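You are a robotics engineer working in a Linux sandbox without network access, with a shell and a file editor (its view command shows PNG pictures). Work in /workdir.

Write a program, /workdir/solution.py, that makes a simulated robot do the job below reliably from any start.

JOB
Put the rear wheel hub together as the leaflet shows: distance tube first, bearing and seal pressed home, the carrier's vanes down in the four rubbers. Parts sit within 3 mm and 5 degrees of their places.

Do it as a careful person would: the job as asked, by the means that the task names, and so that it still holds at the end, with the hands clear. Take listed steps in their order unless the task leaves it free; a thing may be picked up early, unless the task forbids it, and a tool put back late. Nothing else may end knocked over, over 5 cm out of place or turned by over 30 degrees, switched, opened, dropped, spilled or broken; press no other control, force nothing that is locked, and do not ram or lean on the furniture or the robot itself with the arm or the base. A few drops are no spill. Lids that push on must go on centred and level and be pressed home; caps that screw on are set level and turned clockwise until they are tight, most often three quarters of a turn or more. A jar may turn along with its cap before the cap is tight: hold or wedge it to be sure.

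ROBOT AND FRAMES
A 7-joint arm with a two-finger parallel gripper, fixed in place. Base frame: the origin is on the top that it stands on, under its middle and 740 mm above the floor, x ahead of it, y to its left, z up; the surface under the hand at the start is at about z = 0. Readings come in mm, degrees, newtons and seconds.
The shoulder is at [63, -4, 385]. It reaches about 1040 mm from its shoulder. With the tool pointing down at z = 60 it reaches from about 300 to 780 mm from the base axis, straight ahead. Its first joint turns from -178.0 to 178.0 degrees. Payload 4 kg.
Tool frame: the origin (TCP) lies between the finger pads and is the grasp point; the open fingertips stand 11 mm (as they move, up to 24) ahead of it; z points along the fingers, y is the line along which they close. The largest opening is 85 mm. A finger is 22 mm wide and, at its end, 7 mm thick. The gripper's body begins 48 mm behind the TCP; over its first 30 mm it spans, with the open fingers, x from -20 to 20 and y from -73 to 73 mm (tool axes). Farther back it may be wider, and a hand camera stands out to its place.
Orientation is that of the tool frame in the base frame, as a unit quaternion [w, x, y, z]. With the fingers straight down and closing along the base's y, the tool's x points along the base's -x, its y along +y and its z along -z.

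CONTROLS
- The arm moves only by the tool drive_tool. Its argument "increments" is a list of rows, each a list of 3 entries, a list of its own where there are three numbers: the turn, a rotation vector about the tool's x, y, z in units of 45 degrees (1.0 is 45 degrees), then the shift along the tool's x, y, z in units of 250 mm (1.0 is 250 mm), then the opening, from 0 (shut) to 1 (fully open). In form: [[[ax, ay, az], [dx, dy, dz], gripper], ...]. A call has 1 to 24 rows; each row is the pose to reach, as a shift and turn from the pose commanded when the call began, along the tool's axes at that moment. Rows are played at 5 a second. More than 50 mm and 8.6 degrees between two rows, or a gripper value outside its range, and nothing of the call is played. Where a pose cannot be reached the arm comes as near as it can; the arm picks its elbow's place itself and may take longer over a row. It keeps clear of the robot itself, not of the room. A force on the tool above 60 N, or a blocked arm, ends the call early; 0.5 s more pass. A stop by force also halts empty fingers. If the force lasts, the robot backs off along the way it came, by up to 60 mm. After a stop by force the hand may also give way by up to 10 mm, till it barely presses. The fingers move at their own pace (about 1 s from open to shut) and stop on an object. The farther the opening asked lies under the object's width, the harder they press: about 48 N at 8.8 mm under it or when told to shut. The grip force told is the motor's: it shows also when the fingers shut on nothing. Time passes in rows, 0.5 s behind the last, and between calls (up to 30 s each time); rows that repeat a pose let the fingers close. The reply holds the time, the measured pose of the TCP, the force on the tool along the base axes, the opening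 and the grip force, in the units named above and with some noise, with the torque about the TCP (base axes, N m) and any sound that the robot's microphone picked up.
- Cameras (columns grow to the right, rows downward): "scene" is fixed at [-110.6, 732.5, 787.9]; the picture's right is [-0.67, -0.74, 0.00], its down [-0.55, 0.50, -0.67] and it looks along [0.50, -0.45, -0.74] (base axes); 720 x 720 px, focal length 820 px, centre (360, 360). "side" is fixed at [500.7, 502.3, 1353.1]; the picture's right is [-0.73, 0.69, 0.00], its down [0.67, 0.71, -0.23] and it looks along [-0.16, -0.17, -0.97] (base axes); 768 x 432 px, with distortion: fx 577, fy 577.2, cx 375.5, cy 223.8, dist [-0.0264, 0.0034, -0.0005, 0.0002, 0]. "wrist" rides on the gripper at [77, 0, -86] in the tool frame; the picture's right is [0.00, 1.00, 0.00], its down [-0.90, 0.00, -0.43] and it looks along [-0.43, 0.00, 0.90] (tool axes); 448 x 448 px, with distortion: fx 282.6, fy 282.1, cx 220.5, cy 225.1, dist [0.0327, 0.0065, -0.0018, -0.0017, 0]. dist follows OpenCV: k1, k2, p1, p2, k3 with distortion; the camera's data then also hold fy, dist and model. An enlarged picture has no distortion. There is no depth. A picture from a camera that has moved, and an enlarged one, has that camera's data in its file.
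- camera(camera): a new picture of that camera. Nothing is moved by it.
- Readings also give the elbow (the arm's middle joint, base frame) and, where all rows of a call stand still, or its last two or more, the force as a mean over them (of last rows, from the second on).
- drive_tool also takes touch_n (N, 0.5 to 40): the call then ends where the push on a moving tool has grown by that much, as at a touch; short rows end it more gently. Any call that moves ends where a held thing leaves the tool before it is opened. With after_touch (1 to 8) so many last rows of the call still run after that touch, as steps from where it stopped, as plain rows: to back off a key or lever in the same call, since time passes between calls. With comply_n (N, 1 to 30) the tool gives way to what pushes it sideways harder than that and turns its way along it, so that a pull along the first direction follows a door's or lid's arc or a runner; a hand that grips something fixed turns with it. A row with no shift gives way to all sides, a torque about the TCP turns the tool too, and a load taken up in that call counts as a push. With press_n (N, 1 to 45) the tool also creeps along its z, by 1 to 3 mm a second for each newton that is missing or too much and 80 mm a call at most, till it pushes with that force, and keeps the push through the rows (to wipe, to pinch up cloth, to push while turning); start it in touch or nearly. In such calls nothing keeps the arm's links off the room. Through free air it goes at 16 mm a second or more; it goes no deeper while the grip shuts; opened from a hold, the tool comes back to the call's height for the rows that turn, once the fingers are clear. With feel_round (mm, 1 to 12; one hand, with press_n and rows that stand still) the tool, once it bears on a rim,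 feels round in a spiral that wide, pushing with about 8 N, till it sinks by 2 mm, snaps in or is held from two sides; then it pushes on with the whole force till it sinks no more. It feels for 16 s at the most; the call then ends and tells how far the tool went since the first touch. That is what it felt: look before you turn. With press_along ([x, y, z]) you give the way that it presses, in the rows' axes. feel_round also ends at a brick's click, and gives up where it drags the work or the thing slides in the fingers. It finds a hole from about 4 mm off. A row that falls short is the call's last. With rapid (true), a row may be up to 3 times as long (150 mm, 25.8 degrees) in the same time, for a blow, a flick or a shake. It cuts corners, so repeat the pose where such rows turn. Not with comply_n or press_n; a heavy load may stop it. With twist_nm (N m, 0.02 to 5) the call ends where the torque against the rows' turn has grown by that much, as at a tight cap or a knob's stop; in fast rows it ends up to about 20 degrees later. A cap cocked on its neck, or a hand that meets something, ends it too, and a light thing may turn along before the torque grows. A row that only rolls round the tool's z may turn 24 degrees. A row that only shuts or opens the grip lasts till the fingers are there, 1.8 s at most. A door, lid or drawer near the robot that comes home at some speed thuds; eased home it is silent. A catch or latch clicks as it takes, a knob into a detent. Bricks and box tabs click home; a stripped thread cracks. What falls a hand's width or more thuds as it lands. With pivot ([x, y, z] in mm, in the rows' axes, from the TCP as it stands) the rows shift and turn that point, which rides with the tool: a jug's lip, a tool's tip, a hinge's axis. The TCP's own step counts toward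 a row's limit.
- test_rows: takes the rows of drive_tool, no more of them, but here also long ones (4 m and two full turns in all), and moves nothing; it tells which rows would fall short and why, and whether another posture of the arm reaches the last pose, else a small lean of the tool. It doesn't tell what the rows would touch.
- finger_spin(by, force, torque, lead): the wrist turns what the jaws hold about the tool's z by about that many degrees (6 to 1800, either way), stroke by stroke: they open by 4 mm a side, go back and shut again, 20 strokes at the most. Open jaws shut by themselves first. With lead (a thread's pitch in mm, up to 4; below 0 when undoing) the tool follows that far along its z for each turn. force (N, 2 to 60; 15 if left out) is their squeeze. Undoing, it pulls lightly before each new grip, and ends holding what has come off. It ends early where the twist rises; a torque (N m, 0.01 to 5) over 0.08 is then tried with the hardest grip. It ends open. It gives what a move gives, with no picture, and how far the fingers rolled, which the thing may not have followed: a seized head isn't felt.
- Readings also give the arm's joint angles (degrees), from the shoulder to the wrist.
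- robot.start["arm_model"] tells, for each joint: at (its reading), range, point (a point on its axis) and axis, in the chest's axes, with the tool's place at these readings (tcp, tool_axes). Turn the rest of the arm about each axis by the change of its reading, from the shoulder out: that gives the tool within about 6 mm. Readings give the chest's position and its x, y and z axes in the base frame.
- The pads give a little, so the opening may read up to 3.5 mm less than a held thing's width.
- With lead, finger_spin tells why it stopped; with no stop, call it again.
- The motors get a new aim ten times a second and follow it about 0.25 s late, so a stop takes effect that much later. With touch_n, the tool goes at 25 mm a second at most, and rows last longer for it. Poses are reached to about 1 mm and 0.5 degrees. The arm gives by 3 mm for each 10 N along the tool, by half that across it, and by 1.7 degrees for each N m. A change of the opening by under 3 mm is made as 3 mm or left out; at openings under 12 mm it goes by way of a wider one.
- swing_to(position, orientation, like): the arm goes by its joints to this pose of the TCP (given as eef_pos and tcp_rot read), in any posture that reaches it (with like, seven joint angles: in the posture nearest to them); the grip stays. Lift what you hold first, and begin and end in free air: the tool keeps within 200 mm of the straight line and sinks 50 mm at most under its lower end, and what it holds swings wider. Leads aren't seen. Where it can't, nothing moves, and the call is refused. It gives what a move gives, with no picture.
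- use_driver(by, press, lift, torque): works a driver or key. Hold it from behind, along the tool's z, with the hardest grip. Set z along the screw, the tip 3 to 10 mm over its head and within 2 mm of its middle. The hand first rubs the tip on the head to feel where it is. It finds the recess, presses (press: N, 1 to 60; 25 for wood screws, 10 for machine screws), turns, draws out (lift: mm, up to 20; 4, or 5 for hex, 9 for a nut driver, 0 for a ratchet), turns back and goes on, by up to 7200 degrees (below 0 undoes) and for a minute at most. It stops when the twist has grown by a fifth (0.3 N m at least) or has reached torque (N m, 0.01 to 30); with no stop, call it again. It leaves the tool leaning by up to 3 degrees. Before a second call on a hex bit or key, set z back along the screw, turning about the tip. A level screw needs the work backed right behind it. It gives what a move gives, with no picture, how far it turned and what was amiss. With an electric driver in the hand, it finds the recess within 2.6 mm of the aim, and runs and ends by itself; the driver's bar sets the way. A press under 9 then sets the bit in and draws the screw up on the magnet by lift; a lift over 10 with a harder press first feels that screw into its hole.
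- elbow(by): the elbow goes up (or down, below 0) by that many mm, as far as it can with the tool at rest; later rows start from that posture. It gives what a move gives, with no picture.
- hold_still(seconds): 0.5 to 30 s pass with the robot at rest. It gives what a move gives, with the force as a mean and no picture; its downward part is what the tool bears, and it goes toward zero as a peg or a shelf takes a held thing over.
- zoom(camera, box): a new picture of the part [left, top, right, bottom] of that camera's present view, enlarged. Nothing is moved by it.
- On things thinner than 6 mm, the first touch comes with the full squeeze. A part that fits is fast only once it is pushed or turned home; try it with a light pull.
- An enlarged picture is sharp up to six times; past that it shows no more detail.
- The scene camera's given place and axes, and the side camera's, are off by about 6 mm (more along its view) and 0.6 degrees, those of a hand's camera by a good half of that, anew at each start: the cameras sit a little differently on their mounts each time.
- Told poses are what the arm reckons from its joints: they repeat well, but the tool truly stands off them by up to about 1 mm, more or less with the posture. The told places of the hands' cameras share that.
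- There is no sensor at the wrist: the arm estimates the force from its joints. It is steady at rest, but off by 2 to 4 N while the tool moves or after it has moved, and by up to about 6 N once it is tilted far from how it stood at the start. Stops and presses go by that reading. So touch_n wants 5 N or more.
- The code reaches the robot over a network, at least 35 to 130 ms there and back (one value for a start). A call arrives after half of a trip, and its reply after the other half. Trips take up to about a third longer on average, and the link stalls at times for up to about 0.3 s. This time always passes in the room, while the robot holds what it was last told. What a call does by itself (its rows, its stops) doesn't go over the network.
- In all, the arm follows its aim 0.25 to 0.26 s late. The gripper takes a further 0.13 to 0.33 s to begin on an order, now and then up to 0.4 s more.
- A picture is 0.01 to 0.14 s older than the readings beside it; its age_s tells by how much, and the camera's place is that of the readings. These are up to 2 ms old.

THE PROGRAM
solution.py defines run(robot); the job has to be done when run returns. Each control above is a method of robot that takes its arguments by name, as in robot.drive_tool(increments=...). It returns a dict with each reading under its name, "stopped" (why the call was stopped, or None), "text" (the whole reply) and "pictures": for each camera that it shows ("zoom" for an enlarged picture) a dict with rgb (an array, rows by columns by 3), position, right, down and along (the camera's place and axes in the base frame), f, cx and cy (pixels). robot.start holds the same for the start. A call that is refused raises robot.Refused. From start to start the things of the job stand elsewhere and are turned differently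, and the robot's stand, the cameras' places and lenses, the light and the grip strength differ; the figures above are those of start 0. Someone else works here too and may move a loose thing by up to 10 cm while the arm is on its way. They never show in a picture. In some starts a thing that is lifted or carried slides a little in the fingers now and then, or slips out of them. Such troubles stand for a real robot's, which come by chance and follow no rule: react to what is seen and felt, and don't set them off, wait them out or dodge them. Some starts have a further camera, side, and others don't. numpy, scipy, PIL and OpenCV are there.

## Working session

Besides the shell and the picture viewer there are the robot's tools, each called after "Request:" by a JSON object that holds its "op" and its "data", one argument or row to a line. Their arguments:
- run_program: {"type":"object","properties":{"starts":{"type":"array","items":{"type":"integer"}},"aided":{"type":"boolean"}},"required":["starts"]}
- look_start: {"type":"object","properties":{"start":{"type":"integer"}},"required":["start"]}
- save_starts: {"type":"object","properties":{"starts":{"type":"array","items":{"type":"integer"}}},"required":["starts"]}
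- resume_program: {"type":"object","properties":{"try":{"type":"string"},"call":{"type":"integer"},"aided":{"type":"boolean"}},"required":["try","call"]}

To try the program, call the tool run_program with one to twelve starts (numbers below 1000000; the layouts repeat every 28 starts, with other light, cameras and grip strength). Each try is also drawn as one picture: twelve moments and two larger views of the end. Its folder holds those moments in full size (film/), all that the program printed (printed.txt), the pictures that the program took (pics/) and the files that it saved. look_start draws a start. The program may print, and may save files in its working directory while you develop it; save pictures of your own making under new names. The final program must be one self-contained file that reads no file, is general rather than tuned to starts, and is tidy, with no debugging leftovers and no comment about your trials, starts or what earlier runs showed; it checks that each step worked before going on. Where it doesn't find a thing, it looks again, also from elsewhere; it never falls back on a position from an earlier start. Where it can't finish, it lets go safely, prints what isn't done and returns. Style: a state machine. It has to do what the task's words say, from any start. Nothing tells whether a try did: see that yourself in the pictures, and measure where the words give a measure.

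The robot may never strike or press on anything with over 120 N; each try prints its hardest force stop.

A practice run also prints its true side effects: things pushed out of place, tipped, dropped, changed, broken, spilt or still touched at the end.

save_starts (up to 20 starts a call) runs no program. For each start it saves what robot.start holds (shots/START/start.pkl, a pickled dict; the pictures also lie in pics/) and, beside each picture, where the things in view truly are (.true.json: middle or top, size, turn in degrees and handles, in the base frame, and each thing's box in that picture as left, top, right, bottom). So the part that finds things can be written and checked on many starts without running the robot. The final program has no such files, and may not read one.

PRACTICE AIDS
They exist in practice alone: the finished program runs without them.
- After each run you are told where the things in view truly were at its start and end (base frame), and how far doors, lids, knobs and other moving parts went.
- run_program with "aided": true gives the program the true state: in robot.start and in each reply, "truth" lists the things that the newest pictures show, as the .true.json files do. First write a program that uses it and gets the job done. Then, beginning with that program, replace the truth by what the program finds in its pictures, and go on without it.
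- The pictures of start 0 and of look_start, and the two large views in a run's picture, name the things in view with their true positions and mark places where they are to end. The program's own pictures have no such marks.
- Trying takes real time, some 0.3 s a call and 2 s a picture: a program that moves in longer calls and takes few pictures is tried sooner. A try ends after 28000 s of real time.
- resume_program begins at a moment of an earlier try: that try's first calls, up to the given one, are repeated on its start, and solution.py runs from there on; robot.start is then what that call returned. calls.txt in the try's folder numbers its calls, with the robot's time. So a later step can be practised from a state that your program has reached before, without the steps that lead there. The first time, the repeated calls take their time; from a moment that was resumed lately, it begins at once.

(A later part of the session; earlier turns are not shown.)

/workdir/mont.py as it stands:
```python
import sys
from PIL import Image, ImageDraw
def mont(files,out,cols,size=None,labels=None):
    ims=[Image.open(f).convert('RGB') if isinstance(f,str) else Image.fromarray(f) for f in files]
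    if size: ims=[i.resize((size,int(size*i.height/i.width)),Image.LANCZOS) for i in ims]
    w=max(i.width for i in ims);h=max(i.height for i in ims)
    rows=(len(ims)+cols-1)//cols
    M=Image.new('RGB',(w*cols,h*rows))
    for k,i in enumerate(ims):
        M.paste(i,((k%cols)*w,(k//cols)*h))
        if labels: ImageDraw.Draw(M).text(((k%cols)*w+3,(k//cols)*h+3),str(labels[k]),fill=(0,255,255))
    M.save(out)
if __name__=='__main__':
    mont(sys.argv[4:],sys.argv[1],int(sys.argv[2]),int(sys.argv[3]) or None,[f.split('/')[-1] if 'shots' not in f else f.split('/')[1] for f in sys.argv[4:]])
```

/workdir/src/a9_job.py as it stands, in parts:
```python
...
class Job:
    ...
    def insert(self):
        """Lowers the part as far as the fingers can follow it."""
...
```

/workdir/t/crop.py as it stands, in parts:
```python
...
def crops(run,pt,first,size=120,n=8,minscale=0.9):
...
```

```bash
cd /workdir && sed 's/  */ /g' runs/026_start85/log.txt | cut -c1-150 | awk '$1>441 && $1<520' | grep -v "note.*\[\]\|settle\|lower"; python3 - <<'E'
import sys; sys.path.insert(0,'/workdir/t')
from crop import *
a=crops('026_start85',(580,-55,15),640,size=330,n=8,minscale=0.8)
mont(a,'/tmp/m.png',4,300,[x[-7:-4] for x in a])
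E
```

```text
 441.6 travel [ 426.7 -151. 299.8] y-53.0 l0.2 q [-17 19 7 105 -3 57 -27]
 441.6 fit_standing rubber [375.5 -82.9 15.4] y-53.1 l90.0 moved [-0.1 -0.4 0. ] s0.88 err [ 1.1 -0.7 0.4] yaw 128.0 tilt 90 f064
 441.6 fit_standing rubber [375. -82.1 15.4] y-53.1 l90.0 moved [ 0.1 -0.1 0. ] s0.60 err [0.6 0. 0.4] yaw 128.0 tilt 90 f065
 441.6 bridge [ 0.6 -0.8 -0. ] [(1219, 0.1), (1116, 0.69)] tilt 90
 441.6 PLAN_GRASP rubber call 327
 447.0 travel [327.5 -59.5 299.7] y97.9 l15.1 q [-46 11 -22 120 -10 59 128]
 451.5 travel [ 407.2 -145. 299.3] y-22.6 l9.8 q [-24 10 -1 118 0 42 1]
 451.5 grasp yaw -53 pitch 37 tipping -90 w 73 aside 0 direct 0 t0.0 gaps -3 11 solid 5
 451.5 PLAN_PARKING rubber call 331
 454.8 travel [ 356.1 -182.3 300.1] y46.2 l15.0 q [-56 14 -13 115 -15 52 99]
 458.5 travel [ 384.5 -262.8 299.9] y-39.0 l14.6 q [-33 13 7 116 -3 37 3]
 458.5 parking [ 622.2 -218.8 14. ] up [0. 0. 1.] of 124 strain 0.0 t0.1 gaps 49 61 solid 27
 458.5 APPROACH rubber call 335
 464.1 travel [371.8 -78. 86.9] y-53.0 l37.3 q [-27 56 2 99 -18 61 -10]
 475.1 TAKE rubber call 345
 477.4 grip (65.0,) w 71.6 f 29 
 478.6 CARRY rubber call 347
 481.2 PARK rubber call 348
 489.8 ~ drive_tool heard thud
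 489.8 !! SETBACK it is not in the fingers
 489.8 RECOVER rubber call 352
 491.0 grip (65.0,) w 64.5 f 0 
 492.6 grip (70.5,) w 70.4 f 0 
 495.0 INSPECT_HUB rubber call 355
 497.4 travel [ 383.4 -262. 299.8] y-39.2 l15.1 q [-47 13 -9 116 3 36 -3]
 497.4 fit_standing hub [ 422.2 -293.7 78. ] y-27.2 l0.0 moved [0. 0.1 0. ] s0.62 err [ 0.2 -0.7 0. ] yaw -27.0 tilt 0 f066
 497.4 turn -27.2 s0.89
 497.4 filled_pockets {1, 2, 3} [(-0.02, 0.05), (-1.67, -1.64), (-1.58, -1.65), (-1.48, -1.48)]
 497.4 FIND_PART rubber call 357
 501.0 travel [ 783. -211.7 300.2] y-48.2 l15.1 q [-13 62 -1 25 10 81 -36]
 501.0 note wrist [('carr', 0.67, 784, -185)]
 505.5 travel [ 237.7 -109.3 299. ] y-31.8 l19.6 q [-39 11 -8 121 1 68 -2]
 509.4 travel [ 659.4 -232.4 299.8] y-21.5 l10.0 q [-26 44 -9 63 7 64 -4]
 509.4 note wrist [('carr', 0.67, 785, -186), ('seal', 0.4, 706, -327), ('coll', 0.26, 612, -371)]
 509.4 note scene [('rubb', 0.78, 579, -61), ('rubb', 0.69, 580, -60), ('rubb', 0.58, 580, -46), ('carr', 0.38, 544, -19)]
 509.4 note wrist [('carr', 0.68, 785, -186)]
 509.4 note scene [('coll', 0.81, 613, -370), ('seal', 0.71, 709, -325), ('carr', 0.57, 792, -177)]
 509.4 note wrist [('seal', 0.5, 707, -327), ('rubb', 0.28, 766, -236), ('rubb', 0.26, 771, -222), ('rubb', 0.24, 771, -222)]
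 509.4 note scene [('coll', 0.82, 613, -370), ('seal', 0.7, 709, -325)]
```

```bash
cd /workdir && wc -l src/*.py && cat src/a1_base.py src/a2_arm.py src/a3_parts.py
```

```text
   98 src/a1_base.py
  241 src/a2_arm.py
  155 src/a3_parts.py
  111 src/a4_view.py
  141 src/a5_fit.py
  160 src/a6_find.py
  215 src/a7_plan.py
  257 src/a8_bench.py
  309 src/a9_job.py
  166 src/z_dev.py
 1853 total
"""Puts the rear wheel hub together: tube, bearing, rubbers, carrier, seal, collar.

Lengths are in mm, angles in degrees, forces in N. A pose is a 4 x 4 matrix in
the base frame. A part's own frame lies in the middle of its top face, z up.
"""
import functools
import itertools
from dataclasses import dataclass, replace

import cv2
import numpy as np
from scipy.spatial.transform import Rotation


class Setback(Exception):
    """A step did not go as planned; the state machine recovers from it."""


# ---------------------------------------------------------------- poses

def pose_of(position, rotation=np.eye(3)):
    pose = np.eye(4)
    pose[:3, :3], pose[:3, 3] = rotation, position
    return pose


def rotation_of(vector):
    return Rotation.from_rotvec(vector, degrees=True).as_matrix()


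def vector_of(rotation):
    return Rotation.from_matrix(rotation).as_rotvec(degrees=True)


def twist(six):
    """The pose of a shift (first three numbers) and a rotation vector."""
    return pose_of(six[:3], rotation_of(six[3:]))


def upright(position, yaw=0.0):
    return pose_of(position, rotation_of([0, 0, yaw]))


def inverse(pose):
    return pose_of(-pose[:3, :3].T @ pose[:3, 3], pose[:3, :3].T)


def apply(pose, points):
    return np.asarray(points, float) @ pose[:3, :3].T + pose[:3, 3]


def shifted(pose, shift):
    return pose_of(pose[:3, 3] + shift, pose[:3, :3])


def raised(pose, by):
    return shifted(pose, [0, 0, by])


def wrap(angle):
    return (angle + 180) % 360 - 180


def heading(vector):
    return np.degrees(np.arctan2(vector[1], vector[0]))


def unit(angle):
    return np.array([np.cos(np.radians(angle)), np.sin(np.radians(angle)), 0 * angle]).T


def apart(pose, other):
    """The level distance between two poses."""
    return np.linalg.norm(pose[:2, 3] - other[:2, 3])


def lean_of(pose):
    """How far the pose's z axis is off the vertical."""
    return np.degrees(np.arccos(min(abs(pose[2, 2]), 1.0)))


def pointing_down(yaw, pitch=0.0):
    """The tool's rotation with the camera out at heading yaw; pitch lowers the camera."""
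    return rotation_of([0, 0, yaw]) @ np.diag([1.0, -1.0, -1.0]) @ rotation_of([0, -pitch, 0])


def tilt_and_yaw(pose):
    """Splits a tool's rotation into a tilt about a level axis and a yaw."""
    axis = np.cross([0, 0, -1.0], pose[:3, 2])
    size = np.linalg.norm(axis)
    tilt = axis / max(size, 1e-12) * np.degrees(np.arctan2(size, -pose[2, 2]))
    return tilt, heading(rotation_of(-tilt) @ pose[:3, 0])


def box_corners(*sides):
    return np.array(list(itertools.product(*sides)), float)


# ---------------------------------------------------------------- arm and hand

SHOULDER = np.array([60.0, 0.0, 384.8])
UPPER_ARM, FOREARM, WRIST_TO_TCP = 420.8, 314.3, 309.5
WRIST_REACH = (272.0, 722.0)
WRIST_OFF_AXIS = 260.0  # any nearer, and the elbow leans back over the base
LEFTMOST = 98.0         # beyond this azimuth the arm meets the pole on its base plate
GIVE = 0.45             # mm that the arm gives for each N along the tool
WIDEST = 85.0
FINGER_HALF_WIDTH, FINGER_THICKNESS = 11.0, 7.0
SAFE_HEIGHT = 300.0     # with the TCP this high, the fingers clear the leaflet
CARRY_HEIGHT = 205.0    # with the TCP this high, the hand's body and camera clear it


def fingertip(opening):
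    """How far the fingertips stand ahead of the TCP."""
    return 23.6 - 12.6 * (max(opening - 10, 0) / 75) ** 2


def finger_boxes(opening):
    """The fingers and their links, as x, y and z ranges in the tool frame."""
    tip, inner = fingertip(opening), opening / 2
    layers = [(FINGER_HALF_WIDTH, FINGER_THICKNESS, (tip - 10, tip)),
              (FINGER_HALF_WIDTH, 14, (tip - 37, tip - 10)), (16, 30, (-50, tip - 37))]
    return [((-half, half), (side * inner, side * (inner + thick)), span)
            for side in (-1, 1) for half, thick, span in layers]


def finger_corners(opening):
    return np.concatenate([box_corners(*box) for box in finger_boxes(opening)])


@functools.lru_cache
def hand_points(opening):
    """Points that fill the hand, its camera and the wrist."""
    span = max(62, opening / 2 + 30)
    boxes = finger_boxes(opening) + [
        ((-20, 20), (-span, span), (-80, -48)), ((-38, 38), (-42, 42), (-310, -80)),
        ((62, 105), (-24, 24), (-125, -75)), ((-62, -38), (-24, 24), (-150, -90)),
        ((38, 80), (-47, 47), (-175, -145))]
    return np.concatenate([
        box_corners(*(np.linspace(a, b, int(abs(b - a) / 19) + 2) for a, b in box))
        for box in boxes])


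def wrist_of(pose):
    return pose[:3, 3] - WRIST_TO_TCP * pose[:3, 2] - SHOULDER


def posture(pose):
    """The joint angles for a tool pose with the elbow up, or None if out of reach."""
    wrist = wrist_of(pose)
    reach = np.linalg.norm(wrist)
    azimuth = heading(wrist)
    if (not WRIST_REACH[0] <= reach <= WRIST_REACH[1] or np.hypot(*wrist[:2]) < WRIST_OFF_AXIS
            or not -LEFTMOST - 30 < azimuth < LEFTMOST):
        return None
    shoulder = np.degrees(np.arccos(wrist[2] / reach) - np.arccos(
        (reach ** 2 + UPPER_ARM ** 2 - FOREARM ** 2) / (2 * reach * UPPER_ARM)))
    elbow = np.degrees(np.arccos(
        (reach ** 2 - UPPER_ARM ** 2 - FOREARM ** 2) / (2 * UPPER_ARM * FOREARM)))
    forearm = rotation_of([0, 0, azimuth]) @ rotation_of([0, shoulder + elbow, 0])
    hand = forearm.T @ pose[:3, :3]
    swivel = (heading(hand[:, 2]) + 90) % 180 - 90
    hand = rotation_of([0, 0, -swivel]) @ hand
    bend = np.degrees(np.arctan2(hand[0, 2], hand[2, 2]))
    roll = np.degrees(np.arctan2(hand[1, 0], -hand[1, 1]))
    return np.array([azimuth, shoulder, 0, elbow, -swivel, bend, roll])


class Arm:
    """Straight, guarded moves in the base frame."""

    def __init__(self, robot):
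        self.robot = robot
        self.heard = ""
        self.load = None        # the width of what the fingers should be holding
        self.read(robot.start)
        self.aim = self.pose
        self.opening = min(self.width, WIDEST)

    def read(self, reply):
        w, x, y, z = reply["tcp_rot"]
        self.pose = pose_of(reply["eef_pos"], Rotation.from_quat([x, y, z, w]).as_matrix())
        self.joints = np.array(reply["joint angles"])
        self.elbow = np.array(reply["elbow"])
        self.width, self.squeeze = reply["grip_width"], reply["grip_force"]
        self.push = reply["ft_force"][2]
        self.stopped = reply.get("stopped") or ""
        self.heard += reply.get("text", "").partition("heard:")[2]

    @property
    def flipped(self):
        """Whether the wrist has turned over, which shifts the last joint by half a turn."""
        return abs(self.joints[4]) > 90

    @property
    def holding(self):
        return self.load is not None and abs(self.width - self.load) < 4 and self.squeeze > 1.5

    def check_hold(self):
        if self.load is not None and not self.holding:
            raise Setback("it is not in the fingers")

    def roll_for(self, pose):
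        """The last joint's angle at a pose, or None if the arm cannot take the pose."""
        joints = posture(pose)
        return None if joints is None else wrap(joints[6] + 180 * self.flipped)

    def strain(self, *poses):
        """How awkward the worst of these poses is: 0 is easy, infinite is impossible."""
        worst = 0
        for pose in poses:
            joints, wrist = posture(pose), wrist_of(pose)
            if joints is None or abs(joints[5]) > 110:
                return np.inf
            swivel, bend, roll = abs(joints[4]), joints[5], abs(wrap(joints[6] + 180 * self.flipped))
            excesses = (roll / 110, (roll - 140) / 8, (swivel - (65 if bend > 0 else 20)) / 8,
                        (325 - np.hypot(*wrist[:2])) / 35, (np.linalg.norm(wrist) - 680) / 40)
            worst = max(worst, sum(max(excess, 0) ** 2 for excess in excesses))
        return worst

    def drive(self, path, **options):
        """Plays poses as rows; tells whether all of them were played."""
        for first in range(0, len(path), 24):
            chunk = path[first:first + 24]
            steps = [inverse(self.aim) @ pose for pose in chunk]
            rows = [[(vector_of(step[:3, :3]) / 45).tolist(), (step[:3, 3] / 250).tolist(),
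                     self.opening / WIDEST] for step in steps]
            self.read(self.robot.drive_tool(increments=rows, **options))
            self.aim = chunk[-1]
            miss = inverse(self.aim) @ self.pose
            off = np.linalg.norm(miss[:3, 3]) > 4 or np.linalg.norm(vector_of(miss[:3, :3])) > 3
            if self.stopped or (off and not options):
                self.aim = self.pose
                return False
        return True

    def path_to(self, goal, step):
        """A straight path, turning the way that keeps the last joint within its range."""
        (tilt, yaw), (end_tilt, end_yaw) = tilt_and_yaw(self.aim), tilt_and_yaw(goal)
        turn = wrap(end_yaw - yaw)
        roll, end_roll = self.roll_for(self.aim), self.roll_for(goal)
        if abs(turn) > 10 and end_roll is not None:
            roll = self.joints[6] + (0 if roll is None else wrap(roll - self.joints[6]))
            likely = end_roll - roll + wrap(heading(wrist_of(goal)) - heading(wrist_of(self.aim)))
            turn = likely + wrap(turn - likely)
        shift = goal[:3, 3] - self.aim[:3, 3]
        count = int(max(np.linalg.norm(shift) / step,
                        (abs(turn) + np.linalg.norm(end_tilt - tilt)) / 8)) + 1
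        path = [pose_of(self.aim[:3, 3] + part * shift,
                        rotation_of(tilt + part * (end_tilt - tilt))
                        @ pointing_down(yaw + part * turn))
                for part in np.linspace(0, 1, count + 1)[1:]]
        nearest = min(320, *(np.hypot(*wrist_of(pose)[:2]) for pose in (self.aim, goal)))
        path = [self.within_reach(pose, nearest) for pose in path[:-1]] + [goal]
        for index in range(200):    # where the path bends round the base, its steps grow
            pair = [self.aim, *path][index:index + 2]
            while len(pair) == 2 and apart(*pair) > 38 and len(path) < 200:
                halfway = pose_of((pair[0] + pair[1])[:3, 3] / 2, pair[1][:3, :3])
                pair[1] = self.within_reach(halfway, nearest)
                path.insert(index, pair[1])
        return path + [goal]

    @staticmethod
    def within_reach(pose, nearest=WRIST_OFF_AXIS):
        """Moves a waypoint level, so that the wrist is neither too near nor too far."""
        wrist = wrist_of(pose)
        level = np.linalg.norm(wrist[:2])
        near, far = (np.sqrt(max(reach ** 2 - wrist[2] ** 2, nearest ** 2))
                     for reach in WRIST_REACH)
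        return shifted(pose, unit(heading(wrist)) * (np.clip(level, near, far) - level))

    def move(self, goal, step=35):
        """Goes to a pose through free air."""
        for _ in range(4):
            arrived = self.drive(self.path_to(goal, step))
            self.check_hold()
            if arrived:
                return
            if self.stopped and "left the tool" not in self.stopped:
                raise Setback(f"a move was {self.stopped}")
        raise Setback("the arm fell short of a pose")

    def rise(self, height):
        if self.pose[2, 3] < height - 2:
            self.move(self.within_reach(raised(self.aim, height - self.aim[2, 3])), step=20)

    def travel(self, goal, height=SAFE_HEIGHT):
        """Goes up to a height, across and down to a pose."""
        self.rise(height)
        if goal[2, 3] < height - 2:
            self.move(self.within_reach(raised(goal, height - goal[2, 3])))
            self.elbow_up()
        self.move(goal)
        self.elbow_up()

    def settle(self, goal):
        """Goes to a nearby pose and trims out what the joints leave over."""
        self.move(goal, step=15)
        for _ in range(3):
            shift = goal[:3, 3] - self.pose[:3, 3]
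            turn = vector_of(goal[:3, :3] @ self.pose[:3, :3].T)
            if np.linalg.norm(shift[:2]) < 0.45 and np.abs(turn).max() < 0.4:
                break
            self.drive([pose_of(self.aim[:3, 3] + 0.6 * shift,
                                rotation_of(0.6 * turn) @ self.aim[:3, :3])] * 2)

    def lower(self, height, touch=8, step=4):
        """Lowers the TCP to a height or to a touch; returns what is left of the way."""
        goal = raised(self.aim, height - self.pose[2, 3])
        self.drive(self.path_to(goal, step), touch_n=touch)
        self.check_hold()
        return self.pose[2, 3] - height

    def lift(self, by, step=15):
        self.move(raised(self.aim, by + self.pose[2, 3] - self.aim[2, 3]), step)

    def grip(self, opening):
        self.opening = float(np.clip(opening, 0, WIDEST))
        for _ in range(2):
            if self.drive([self.aim] * 3):
                break

    def press(self, force):
        """Pushes straight down with a force; returns the height that the TCP comes to."""
        down = self.aim[:3, :3].T @ [0, 0, -1.0]
        steady = min(force, 45)
        self.drive([self.aim] * 10, press_n=steady, press_along=down.tolist())
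        self.aim = raised(self.pose, -GIVE * steady)
        if force > steady:
            self.drive([raised(self.aim, -GIVE * (force - steady))] * 4)
            self.aim = raised(self.pose, -GIVE * force)
        return self.pose[2, 3]

    def elbow_up(self):
        """Brings the elbow back over the arm if it has wandered to a side."""
        if abs((self.elbow - SHOULDER) @ unit(heading(wrist_of(self.pose)) + 90)) > 45:
            self.read(self.robot.elbow(by=300))


# ---------------------------------------------------------------- the parts

@dataclass(frozen=True)
class Part:
    name: str
    height: float
    radius: float
    colour: str
    rings: tuple = ()       # its round edges, as (radius, z)
    face: tuple = (0, 0)    # the radii between which the colour shows from above
    home: float = 0.0       # the height of its top in the finished hub
    entry: float = 0.0      # the height of the rim that its foot goes through
    width: float = 0.0      # the gripper's opening on it
    depth: float = 0.0      # how far below its top the fingertips take it
    most_pitch: float = 0.0  # the tool's steepest pitch with which it can be put in
    push: float = 8.0       # the force up to which it is lowered in the fingers
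    press_opening: float = 0.0
    press_forces: tuple = (10,)
    snaps: bool = False
    tips: tuple = ()        # the turns about its y axis in which it can lie when fallen

    @property
    def sided(self):
        return 180 in self.tips


HUB = Part("hub", 78, 73, "grey", face=(57, 66), home=78,
           rings=((19.7, 0), (28.97, 0), (57.35, 0), (61.7, 0),
                  (18.7, -1), (29.95, -1), (56.35, -1), (62.55, -1)))
TUBE = Part("distance tube", 55, 10, "grey", face=(6.6, 9.2),
            rings=((6.4, 0), (9.25, 0), (10.1, -0.9)),
            home=69.5, entry=78, width=20, depth=9, most_pitch=50, tips=(90,))
BEARING = Part("bearing", 12, 18.5, "grey", face=(15.7, 18),
               rings=((6.45, 0), (8.85, 0), (15.6, 0), (17.9, 0)),
               home=82, entry=78, width=36.7, depth=7, most_pitch=10,
               press_opening=24, press_forces=(30, 45, 54), snaps=True, tips=(90,))
RUBBER = Part("rubber", 28, 38, "black",
              home=86, entry=78, width=25.3, depth=11, most_pitch=10,
              push=24, press_forces=(28, 42), tips=(90, 180, 270))
CARRIER = Part("sprocket carrier", 54, 73, "grey", face=(19, 64),
               rings=((18.65, 0), (23.55, 0), (17.6, -1), (34.9, -20)),
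               home=120, entry=86, width=48, depth=13, most_pitch=28,
               push=14, press_opening=34, press_forces=(25, 42))
SEAL = Part("dust seal", 9, 17.5, "red", face=(13, 17.2),
            rings=((13.7, 0), (14.9, 0), (15.8, 0), (17.5, -1), (12.45, -1)),
            home=124.3, entry=120, width=9.9, depth=5.5, most_pitch=0,
            press_opening=22, press_forces=(30, 45, 54), snaps=True, tips=(90, 180))
COLLAR = Part("collar", 25, 12.4, "gold", face=(6.8, 11.8),
              rings=((6.45, 0), (11.5, 0), (12.3, -0.9)),
              home=135.3, entry=124.3, width=24.8, depth=9, most_pitch=50,
              push=12, press_forces=(15, 30), tips=(90,))
CAPPED_HUB = replace(CARRIER, name="hub with its carrier", height=CARRIER.home)
LEAFLET_ORDER = (TUBE, BEARING, RUBBER, RUBBER, RUBBER, RUBBER, CARRIER, SEAL, COLLAR)

POCKET_RADIUS = 40.2        # from the hub's axis to a seated rubber's origin
RUBBER_WAIST = 2.0          # from a rubber's origin out to the middle of the grip
RUBBER_LENGTH = 73.0
RUBBER_SQUASH = 0.955       # its width in the grip, as a share of its free width
LOBE_SIDE = [(-8.7, 4.9), (15.4, 4.9), (13.3, 16.2), (8.5, 27.1), (1.4, 37), (-15.4, 20.3)]
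LOBE_END = [(-7.8, 6), (14.1, 5.6), (12.1, 15.9), (7.65, 26.4), (1.6, 35), (-13.5, 19.8)]
LOBE = np.array([(x, y, z) for polygon, z in (
    (LOBE_END, -28), (LOBE_SIDE, -25.8), (LOBE_SIDE, -2.2), (LOBE_END, 0)) for x, y in polygon])
RUBBER_BODIES = (LOBE, LOBE * [1, -1, 1], box_corners((-6.3, 11.9), (-6, 6), (-28, -24.7)))

TUBE_SHEEN = box_corners((-9, -3), (-7, 7), (-54.5, -0.5))   # the rest of a lying tube mirrors the bench

# An outline is an array of points on a part's edges, each with a second point just beside it.


def ring_outline(radius, z, middle=(0, 0)):
    angles = np.linspace(0, 360, int(30 + 1.2 * radius), endpoint=False)
    return radius * np.stack([unit(angles), unit(angles + 1)], axis=1) + [*middle, z]


def line_outline(start, end):
    parts = np.linspace(0.12, 0.88, int(np.linalg.norm(np.subtract(end, start)) / 1.6) + 2)
    return start + (parts[:, None, None] + [[0], [0.01]]) * np.subtract(end, start)


def fourfold(outline, first=0.0):
    return np.concatenate([apply(upright([0, 0, 0], first + 90 * k), outline) for k in range(4)])


RIBS = fourfold(np.concatenate([line_outline([31, y, z], [56, y, z]) for y, z in (
    (1.6, 0), (-1.6, 0), (2.5, -0.9), (-2.5, -0.9))]), 45)
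HEXAGON = [46, 0, -16.6] + 6.25 * unit(np.arange(30.0, 391, 60))
NUTS = fourfold(np.concatenate([ring_outline(3.95, -15.6, (46, 0)),
                                *map(line_outline, HEXAGON, HEXAGON[1:])]))


def hulls_of(view, bodies, pose):
    return [cv2.convexHull(view.project(apply(pose, body)).astype(np.float32)) for body in bodies]


def rings_of(part):
    return np.concatenate([ring_outline(*ring) for ring in part.rings])


def outline_of(part, view, pose):
    """The edges to look for: a standing round part's rings, or else the silhouette."""
    if part.rings and stands(pose):
        return rings_of(part)
    bodies = bodies_of(part)
    hulls, kept = hulls_of(view, bodies, pose), []
    for body, own in zip(bodies[:2], hulls):
        pixels = view.project(apply(pose, body)).astype(np.float32)
        corners = body[cv2.convexHull(pixels, returnPoints=False).ravel()]
        edge = np.concatenate([line_outline(a, b) for a, b in zip(corners, np.roll(corners, 1, 0))])
        kept += [pair for pair, pixel in zip(edge, view.project(apply(pose, edge[:, 0])))
                 if all(cv2.pointPolygonTest(hull, pixel.tolist(), True) < -1
                        for hull in hulls if hull is not own)]
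    return np.array(kept)


def flank_of(part, view, pose):
    """The two sides of a plain cylinder and the near arc of its foot."""
    towards = heading(apply(inverse(pose), view.eye[:3, 3]))
    foot = ring_outline(part.radius - 0.3, 0.4 - part.height)
    sides = [line_outline(rim - [0, 0, 1], rim - [0, 0, part.height])
             for rim in part.radius * unit(towards + np.array([-84.0, 84.0]))]
    return np.concatenate([foot[foot[:, 0] @ unit(towards) > 0.2 * part.radius], *sides])


def bodies_of(part):
    """Convex point sets that make up a part."""
    if part is RUBBER:
        return RUBBER_BODIES
    layers = [(part.radius, 0, -part.height)]
    if part is HUB:
        layers = [(63, 8, -29), (part.radius, -27, -part.height)]
    elif part.rings == CARRIER.rings:
        layers = [(25, 0, -20), (part.radius, -20, -part.height)]
    circle = unit(np.arange(0, 360, 15))
    return [np.concatenate([radius * circle + [0, 0, z] for z in ends]) for radius, *ends in layers]


def stands(pose):
    return pose[2, 2] > 0.5


def middle_of(part, pose):
    return apply(pose, [0, 0, -part.height / 2])


def to_rest(part, pose, place):
    """The shift that sets a part down on the bench with its middle over a place."""
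    lowest = apply(pose, np.concatenate(bodies_of(part)))[:, 2].min()
    return np.array([*(place - middle_of(part, pose))[:2], -lowest])


def tips_needed(part, pose):
    """The quarter turns that it takes to stand a part the right way up."""
    return round(1 - (pose[2, 2] if part.sided else abs(pose[2, 2])))
```

```bash
cd /workdir && cat src/a9_job.py
```

```text
# ---------------------------------------------------------------- the state machine

MOST_SETBACKS = 8           # for each part
MOST_PARKINGS = 12
MOST_SEARCHES = 3
HEAVY_REACH = 805.0         # farther out the shoulder cannot lift the carrier


class Job:
    """Each state is a method that returns the next state."""

    def __init__(self, robot):
        self.arm = Arm(robot)
        self.eyes = Eyes(robot, self.arm)
        self.bench = Bench(self.arm, self.eyes)
        self.troubles = (Setback, robot.Refused)
        self.todo = list(LEAFLET_ORDER)
        self.calibrated = False
        self.setbacks = 0
        self.place = None       # where the part stands on the bench
        self.grasp = None
        self.held = None        # the part's pose in the tool frame
        self.parking = None     # where to stand the part, to take it anew
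        self.seat = 0           # which of the part's seats it goes into
        self.grip_setbacks = 0
        self.parkings = 0
        self.searches = 0
        self.failed_grasps = []
        self.over_hub = False   # whether the part may have been left in the hub
        self.pressed = False
        self.pockets = set()    # those whose rubbers are pressed home

    @property
    def part(self):
        return self.todo[0]

    def run(self):
        state = self.find_hub
        while state:
            try:
                state = state()
            except self.troubles as trouble:
                print(f"Setback with the {self.part.name}: {trouble}.")
                self.setbacks += 1
                state = (self.recover if self.setbacks <= MOST_SETBACKS else
                         self.give_up if state != self.give_up else None)
        missing = ", ".join(part.name for part in self.todo)
        print(f"Not done: {missing}." if missing else "The hub is put together.")

    def find_hub(self):
        self.arm.rise(SAFE_HEIGHT)
        self.bench.find_hub([HUB])
        return self.calibrate

    def calibrate(self):
        self.bench.calibrate_cameras()
        self.calibrated = True
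        return self.inspect_hub

    def inspect_hub(self):
        """Sees from above whether the present part is in the hub."""
        shapes = ([HUB, CAPPED_HUB] if self.part is CARRIER
                  else [HUB] if CARRIER in self.todo else [CAPPED_HUB])
        view = self.bench.view_hub(shapes)
        if self.part is CARRIER:
            inside = self.bench.shape is CAPPED_HUB and (
                not self.pressed or self.bench.shows_in_hub(view, CARRIER))
        elif self.part is RUBBER:
            fresh = self.bench.filled_pockets(view) - self.pockets
            if fresh and self.seat not in fresh:
                self.seat, self.pressed = min(fresh), False
            inside = bool(fresh)
        else:
            inside = self.over_hub and self.bench.shows_in_hub(view, self.part)
        if inside:
            return self.tick_off if self.pressed else self.press_home
        if self.pressed:
            self.pressed = False
            raise Setback("it does not show in its seat")
        return self.find_part

    def tick_off(self):
        part = self.todo.pop(0)
        print(f"The {part.name} is in its place.")
        if part is RUBBER:
            self.pockets.add(self.seat)
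        self.setbacks = self.parkings = self.searches = 0
        self.over_hub = self.pressed = False
        return self.find_part if self.todo else self.withdraw

    def find_part(self):
        self.arm.opening = WIDEST
        self.place = self.bench.find(self.part)
        if self.place is None:
            print(f"The {self.part.name} is nowhere to be seen.")
            self.searches += 1
            return self.inspect_hub if self.searches < MOST_SEARCHES else self.give_up
        self.over_hub, self.grip_setbacks = False, 0
        return self.plan_grasp

    def open_seats(self):
        return {index: seat for index, seat in enumerate(self.bench.seats(self.part))
                if self.part is not RUBBER or index not in self.pockets}

    def plan_grasp(self):
        """Chooses how to take the part, and where to stand it if that grip cannot put it in."""
        def further_cost(grasp, held):
            failures = sum(abs(wrap(grasp.yaw - other.yaw)) < 20 and abs(grasp.pitch - other.pitch) < 8
                           for other in self.failed_grasps)
            return 5 * failures ** 2 + (
                choose_placing(self.arm, self.open_seats(), held)[0] if grasp.direct else 0)

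        space = self.bench.room_round(self.part, self.place)
        self.grasp = choose_grasp(self.arm, space, self.part, self.place, further_cost)
        if self.grasp is None:
            raise Setback("it is out of reach")
        self.parking = None
        return self.approach if self.grasp.direct else self.plan_parking

    def plan_parking(self):
        held = inverse(self.grasp.tool(self.part, self.place)) @ self.place
        space, places = self.bench.room_to_park(self.part, self.place)
        self.parking = choose_parking(self.arm, space, self.part, self.grasp, held, places)
        if self.parking is None:
            raise Setback("there is no room to take it anew")
        return self.approach

    def approach(self):
        """Brings the open fingers round the part, looking again on the way down."""
        arm, part = self.arm, self.part
        top = 2 * middle_of(part, self.place)[2]

        def over_part(gap):
            tool = self.grasp.tool(part, self.place)
            return raised(tool, top + gap - apply(tool, finger_corners(arm.opening))[:, 2].min())

        gaps = (max(72 - top, 20), 8)
        self.failed_grasps.append(self.grasp)   # until it proves good
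        arm.opening = self.grasp.opening
        arm.travel(over_part(gaps[0]))
        for gap in gaps:
            if gap != gaps[0] and arm.lower(over_part(gap)[2, 3]) > 3:
                raise Setback("the hand met something on the way down")
            if stands(self.place):
                self.place, score = self.bench.measure(part, self.place, 5)
                if score < 0.42:
                    self.failed_grasps.pop()
                    raise Setback("it is no longer where it was")
            arm.settle(over_part(gap))
        if arm.lower(self.grasp.tool(part, self.place)[2, 3]) > 2:
            raise Setback("the fingers met something beside it")
        return self.take

    def take(self):
        self.arm.grip(self.grasp.shut)
        self.held = inverse(self.arm.pose) @ self.place
        self.arm.load = self.grasp.width
        self.arm.check_hold()
        self.failed_grasps = []
        self.bench.forget(self.place)
        too_far = np.hypot(*self.arm.pose[:2, 3]) - HEAVY_REACH
        if self.part is CARRIER and too_far > 0:
            inwards = too_far * unit(heading(-self.arm.pose[:, 3]))
            self.arm.move(raised(shifted(self.arm.aim, inwards), 3), step=6)
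        self.arm.lift(15, step=8)
        return self.carry

    def look_in_hand(self, size):
        """Updates how the part is held; returns the view, with the part hidden."""
        view = self.eyes.wrist((self.arm.pose @ self.held)[:3, 3] - [0, 0, self.part.height / 3], size)
        pose, score = fit_held(view, self.part, view.tool @ self.held)
        if score < 0.3:
            raise Setback("it cannot be made out in the hand")
        self.held = inverse(view.tool) @ pose
        view.hide_part(self.part, pose)
        return view

    def carry(self):
        self.arm.rise(CARRY_HEIGHT)
        if self.parking is not None:
            return self.park
        self.look_in_hand(2 * self.part.radius + 50)
        strain, self.seat = choose_placing(self.arm, self.open_seats(), self.held)
        if not np.isfinite(strain):
            raise Setback("the hand cannot bring it to its seat")
        return self.align

    def tool_at(self, top):
        """The tool's pose that has the part over its seat, with its top at this height."""
        return raised(self.bench.seats(self.part)[self.seat], top - self.part.home) @ inverse(self.held)

    def align(self):
        """Sees the part and the hub in one picture and brings the one over the other."""
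        arm, part = self.arm, self.part
        self.over_hub = True
        hover = max(part.entry, RUBBER.home * bool(self.pockets)) + part.height + 8
        # The carrier would hide the hub, so the hub is seen from beside it.
        tool = self.tool_at(hover + 12)
        back = (65 - self.grasp.pitch) * (part is CARRIER)
        arm.travel(shifted(tool, -back * unit(heading(tool[:, 0]))), CARRY_HEIGHT)
        if part is CARRIER:
            view = self.eyes.wrist(self.bench.hub[:3, 3], 170)
            view.hide_part(part, view.tool @ self.held)
            if not self.bench.refit_hub(view, 5):
                raise Setback("the hub is not where it was")
        for _ in range(4):
            arm.settle(self.tool_at(hover))
            view = self.look_in_hand(2 * part.radius + 90)
            if part is not CARRIER and not self.bench.refit_hub(view, 4):
                raise Setback("the hub is not where it was")
            if apart(self.tool_at(hover), arm.pose) < 1.4:
                arm.settle(self.tool_at(hover))
                return self.insert
        raise Setback("it does not come to rest over its seat")

    def insert(self):
        """Lowers the part as far as the fingers can follow it."""
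        arm, part = self.arm, self.part
        finger_drop = -apply(inverse(self.held), finger_corners(arm.width))[:, 2].min()
        top = max(part.home - 1, part.entry + 0.8 + finger_drop)
        height = self.tool_at(top)[2, 3]
        way_in = part.entry + part.height - top
        left = arm.lower(height, touch=part.push)
        if 1.5 < left < way_in + 1:
            left = arm.lower(height, touch=part.push + 12)
        if left > max(1.8, way_in / 2):
            raise Setback("it does not go into its seat")
        return self.let_go

    def release(self, opening):
        self.arm.load = None
        self.arm.grip(opening)
        self.arm.lift(self.part.depth + 12)

    def let_go(self):
        self.release(self.grasp.width + 8)
        return self.press_home

    def park(self):
        """Stands the part on the bench, to take it anew."""
        tool = self.parking @ inverse(self.held)
        self.arm.travel(raised(tool, 65), SAFE_HEIGHT if self.grasp.tipping else CARRY_HEIGHT)
        if self.arm.lower(tool[2, 3] - 8) > (25 if self.grasp.tipping else 16):
            raise Setback("something is in the way on the bench")
        self.release(self.grasp.opening)
        self.bench.leads.append((1.0, self.part, self.parking))
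        self.over_hub = False
        self.parkings += 1
        return self.inspect_hub if self.parkings < MOST_PARKINGS else self.give_up

    def press_home(self):
        """Presses on the part with the fingertips, harder till it is at its height or snaps."""
        arm, part = self.arm, self.part
        seat = self.bench.seats(part)[self.seat if part is RUBBER else 0]
        tip = fingertip(part.press_opening)
        yaws = (heading(seat[:, 0]) + np.array([-90, 90]) if part is RUBBER
                else tilt_and_yaw(arm.aim)[1] + np.arange(0, 360, 30))
        tools = [pose_of(seat[:3, 3] + [0, 0, tip + 32], pointing_down(yaw)) for yaw in yaws]
        tool = min(tools, key=lambda tool: arm.strain(tool)
                   + np.linalg.norm(tool[:3, 0] - arm.aim[:3, 0]))
        arm.rise(tool[2, 3])
        arm.opening = part.press_opening
        arm.move(tool)
        arm.settle(tool)
        arm.heard = ""
        if arm.lower(part.home + tip - 4.5) < 2:
            self.over_hub = False
            raise Setback("the fingers do not feel it in its seat")
        for force in part.press_forces:
            proud = arm.press(force) - tip - part.home
            if "snap" in arm.heard or (proud < 1 and not part.snaps):
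                break
        arm.lift(25)
        if proud > (2 if "snap" in arm.heard else 0.7 if part.snaps else 1.5):
            raise Setback(f"it stands {proud:.1f} mm proud")
        self.pressed = True
        return self.inspect_hub

    def recover(self):
        """Goes on with a part that is still held; else clears the hand and looks anew."""
        self.arm.grip(self.arm.opening)
        if self.arm.holding:
            self.grip_setbacks += 1
            if self.grip_setbacks > 1:
                self.parking = self.place
            return self.carry
        if self.arm.load is not None:
            self.bench.fallen[self.part] = [upright([*self.arm.pose[:2, 3], 0])]
        self.arm.load = None
        self.arm.grip(max(self.arm.opening, self.arm.width + 6))
        self.arm.rise(SAFE_HEIGHT)
        return self.inspect_hub if self.calibrated else self.find_hub

    def give_up(self):
        """Stands a held part where it came from and clears the hand."""
        if self.arm.holding:
            tool = self.place @ inverse(self.held)
            self.arm.travel(raised(tool, 70), CARRY_HEIGHT)
            self.arm.lower(tool[2, 3] - 1)
            self.release(self.grasp.opening)
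        self.arm.load = None
        return self.withdraw

    def withdraw(self):
        self.arm.rise(SAFE_HEIGHT)


def run(robot):
    Job(robot).run()
```

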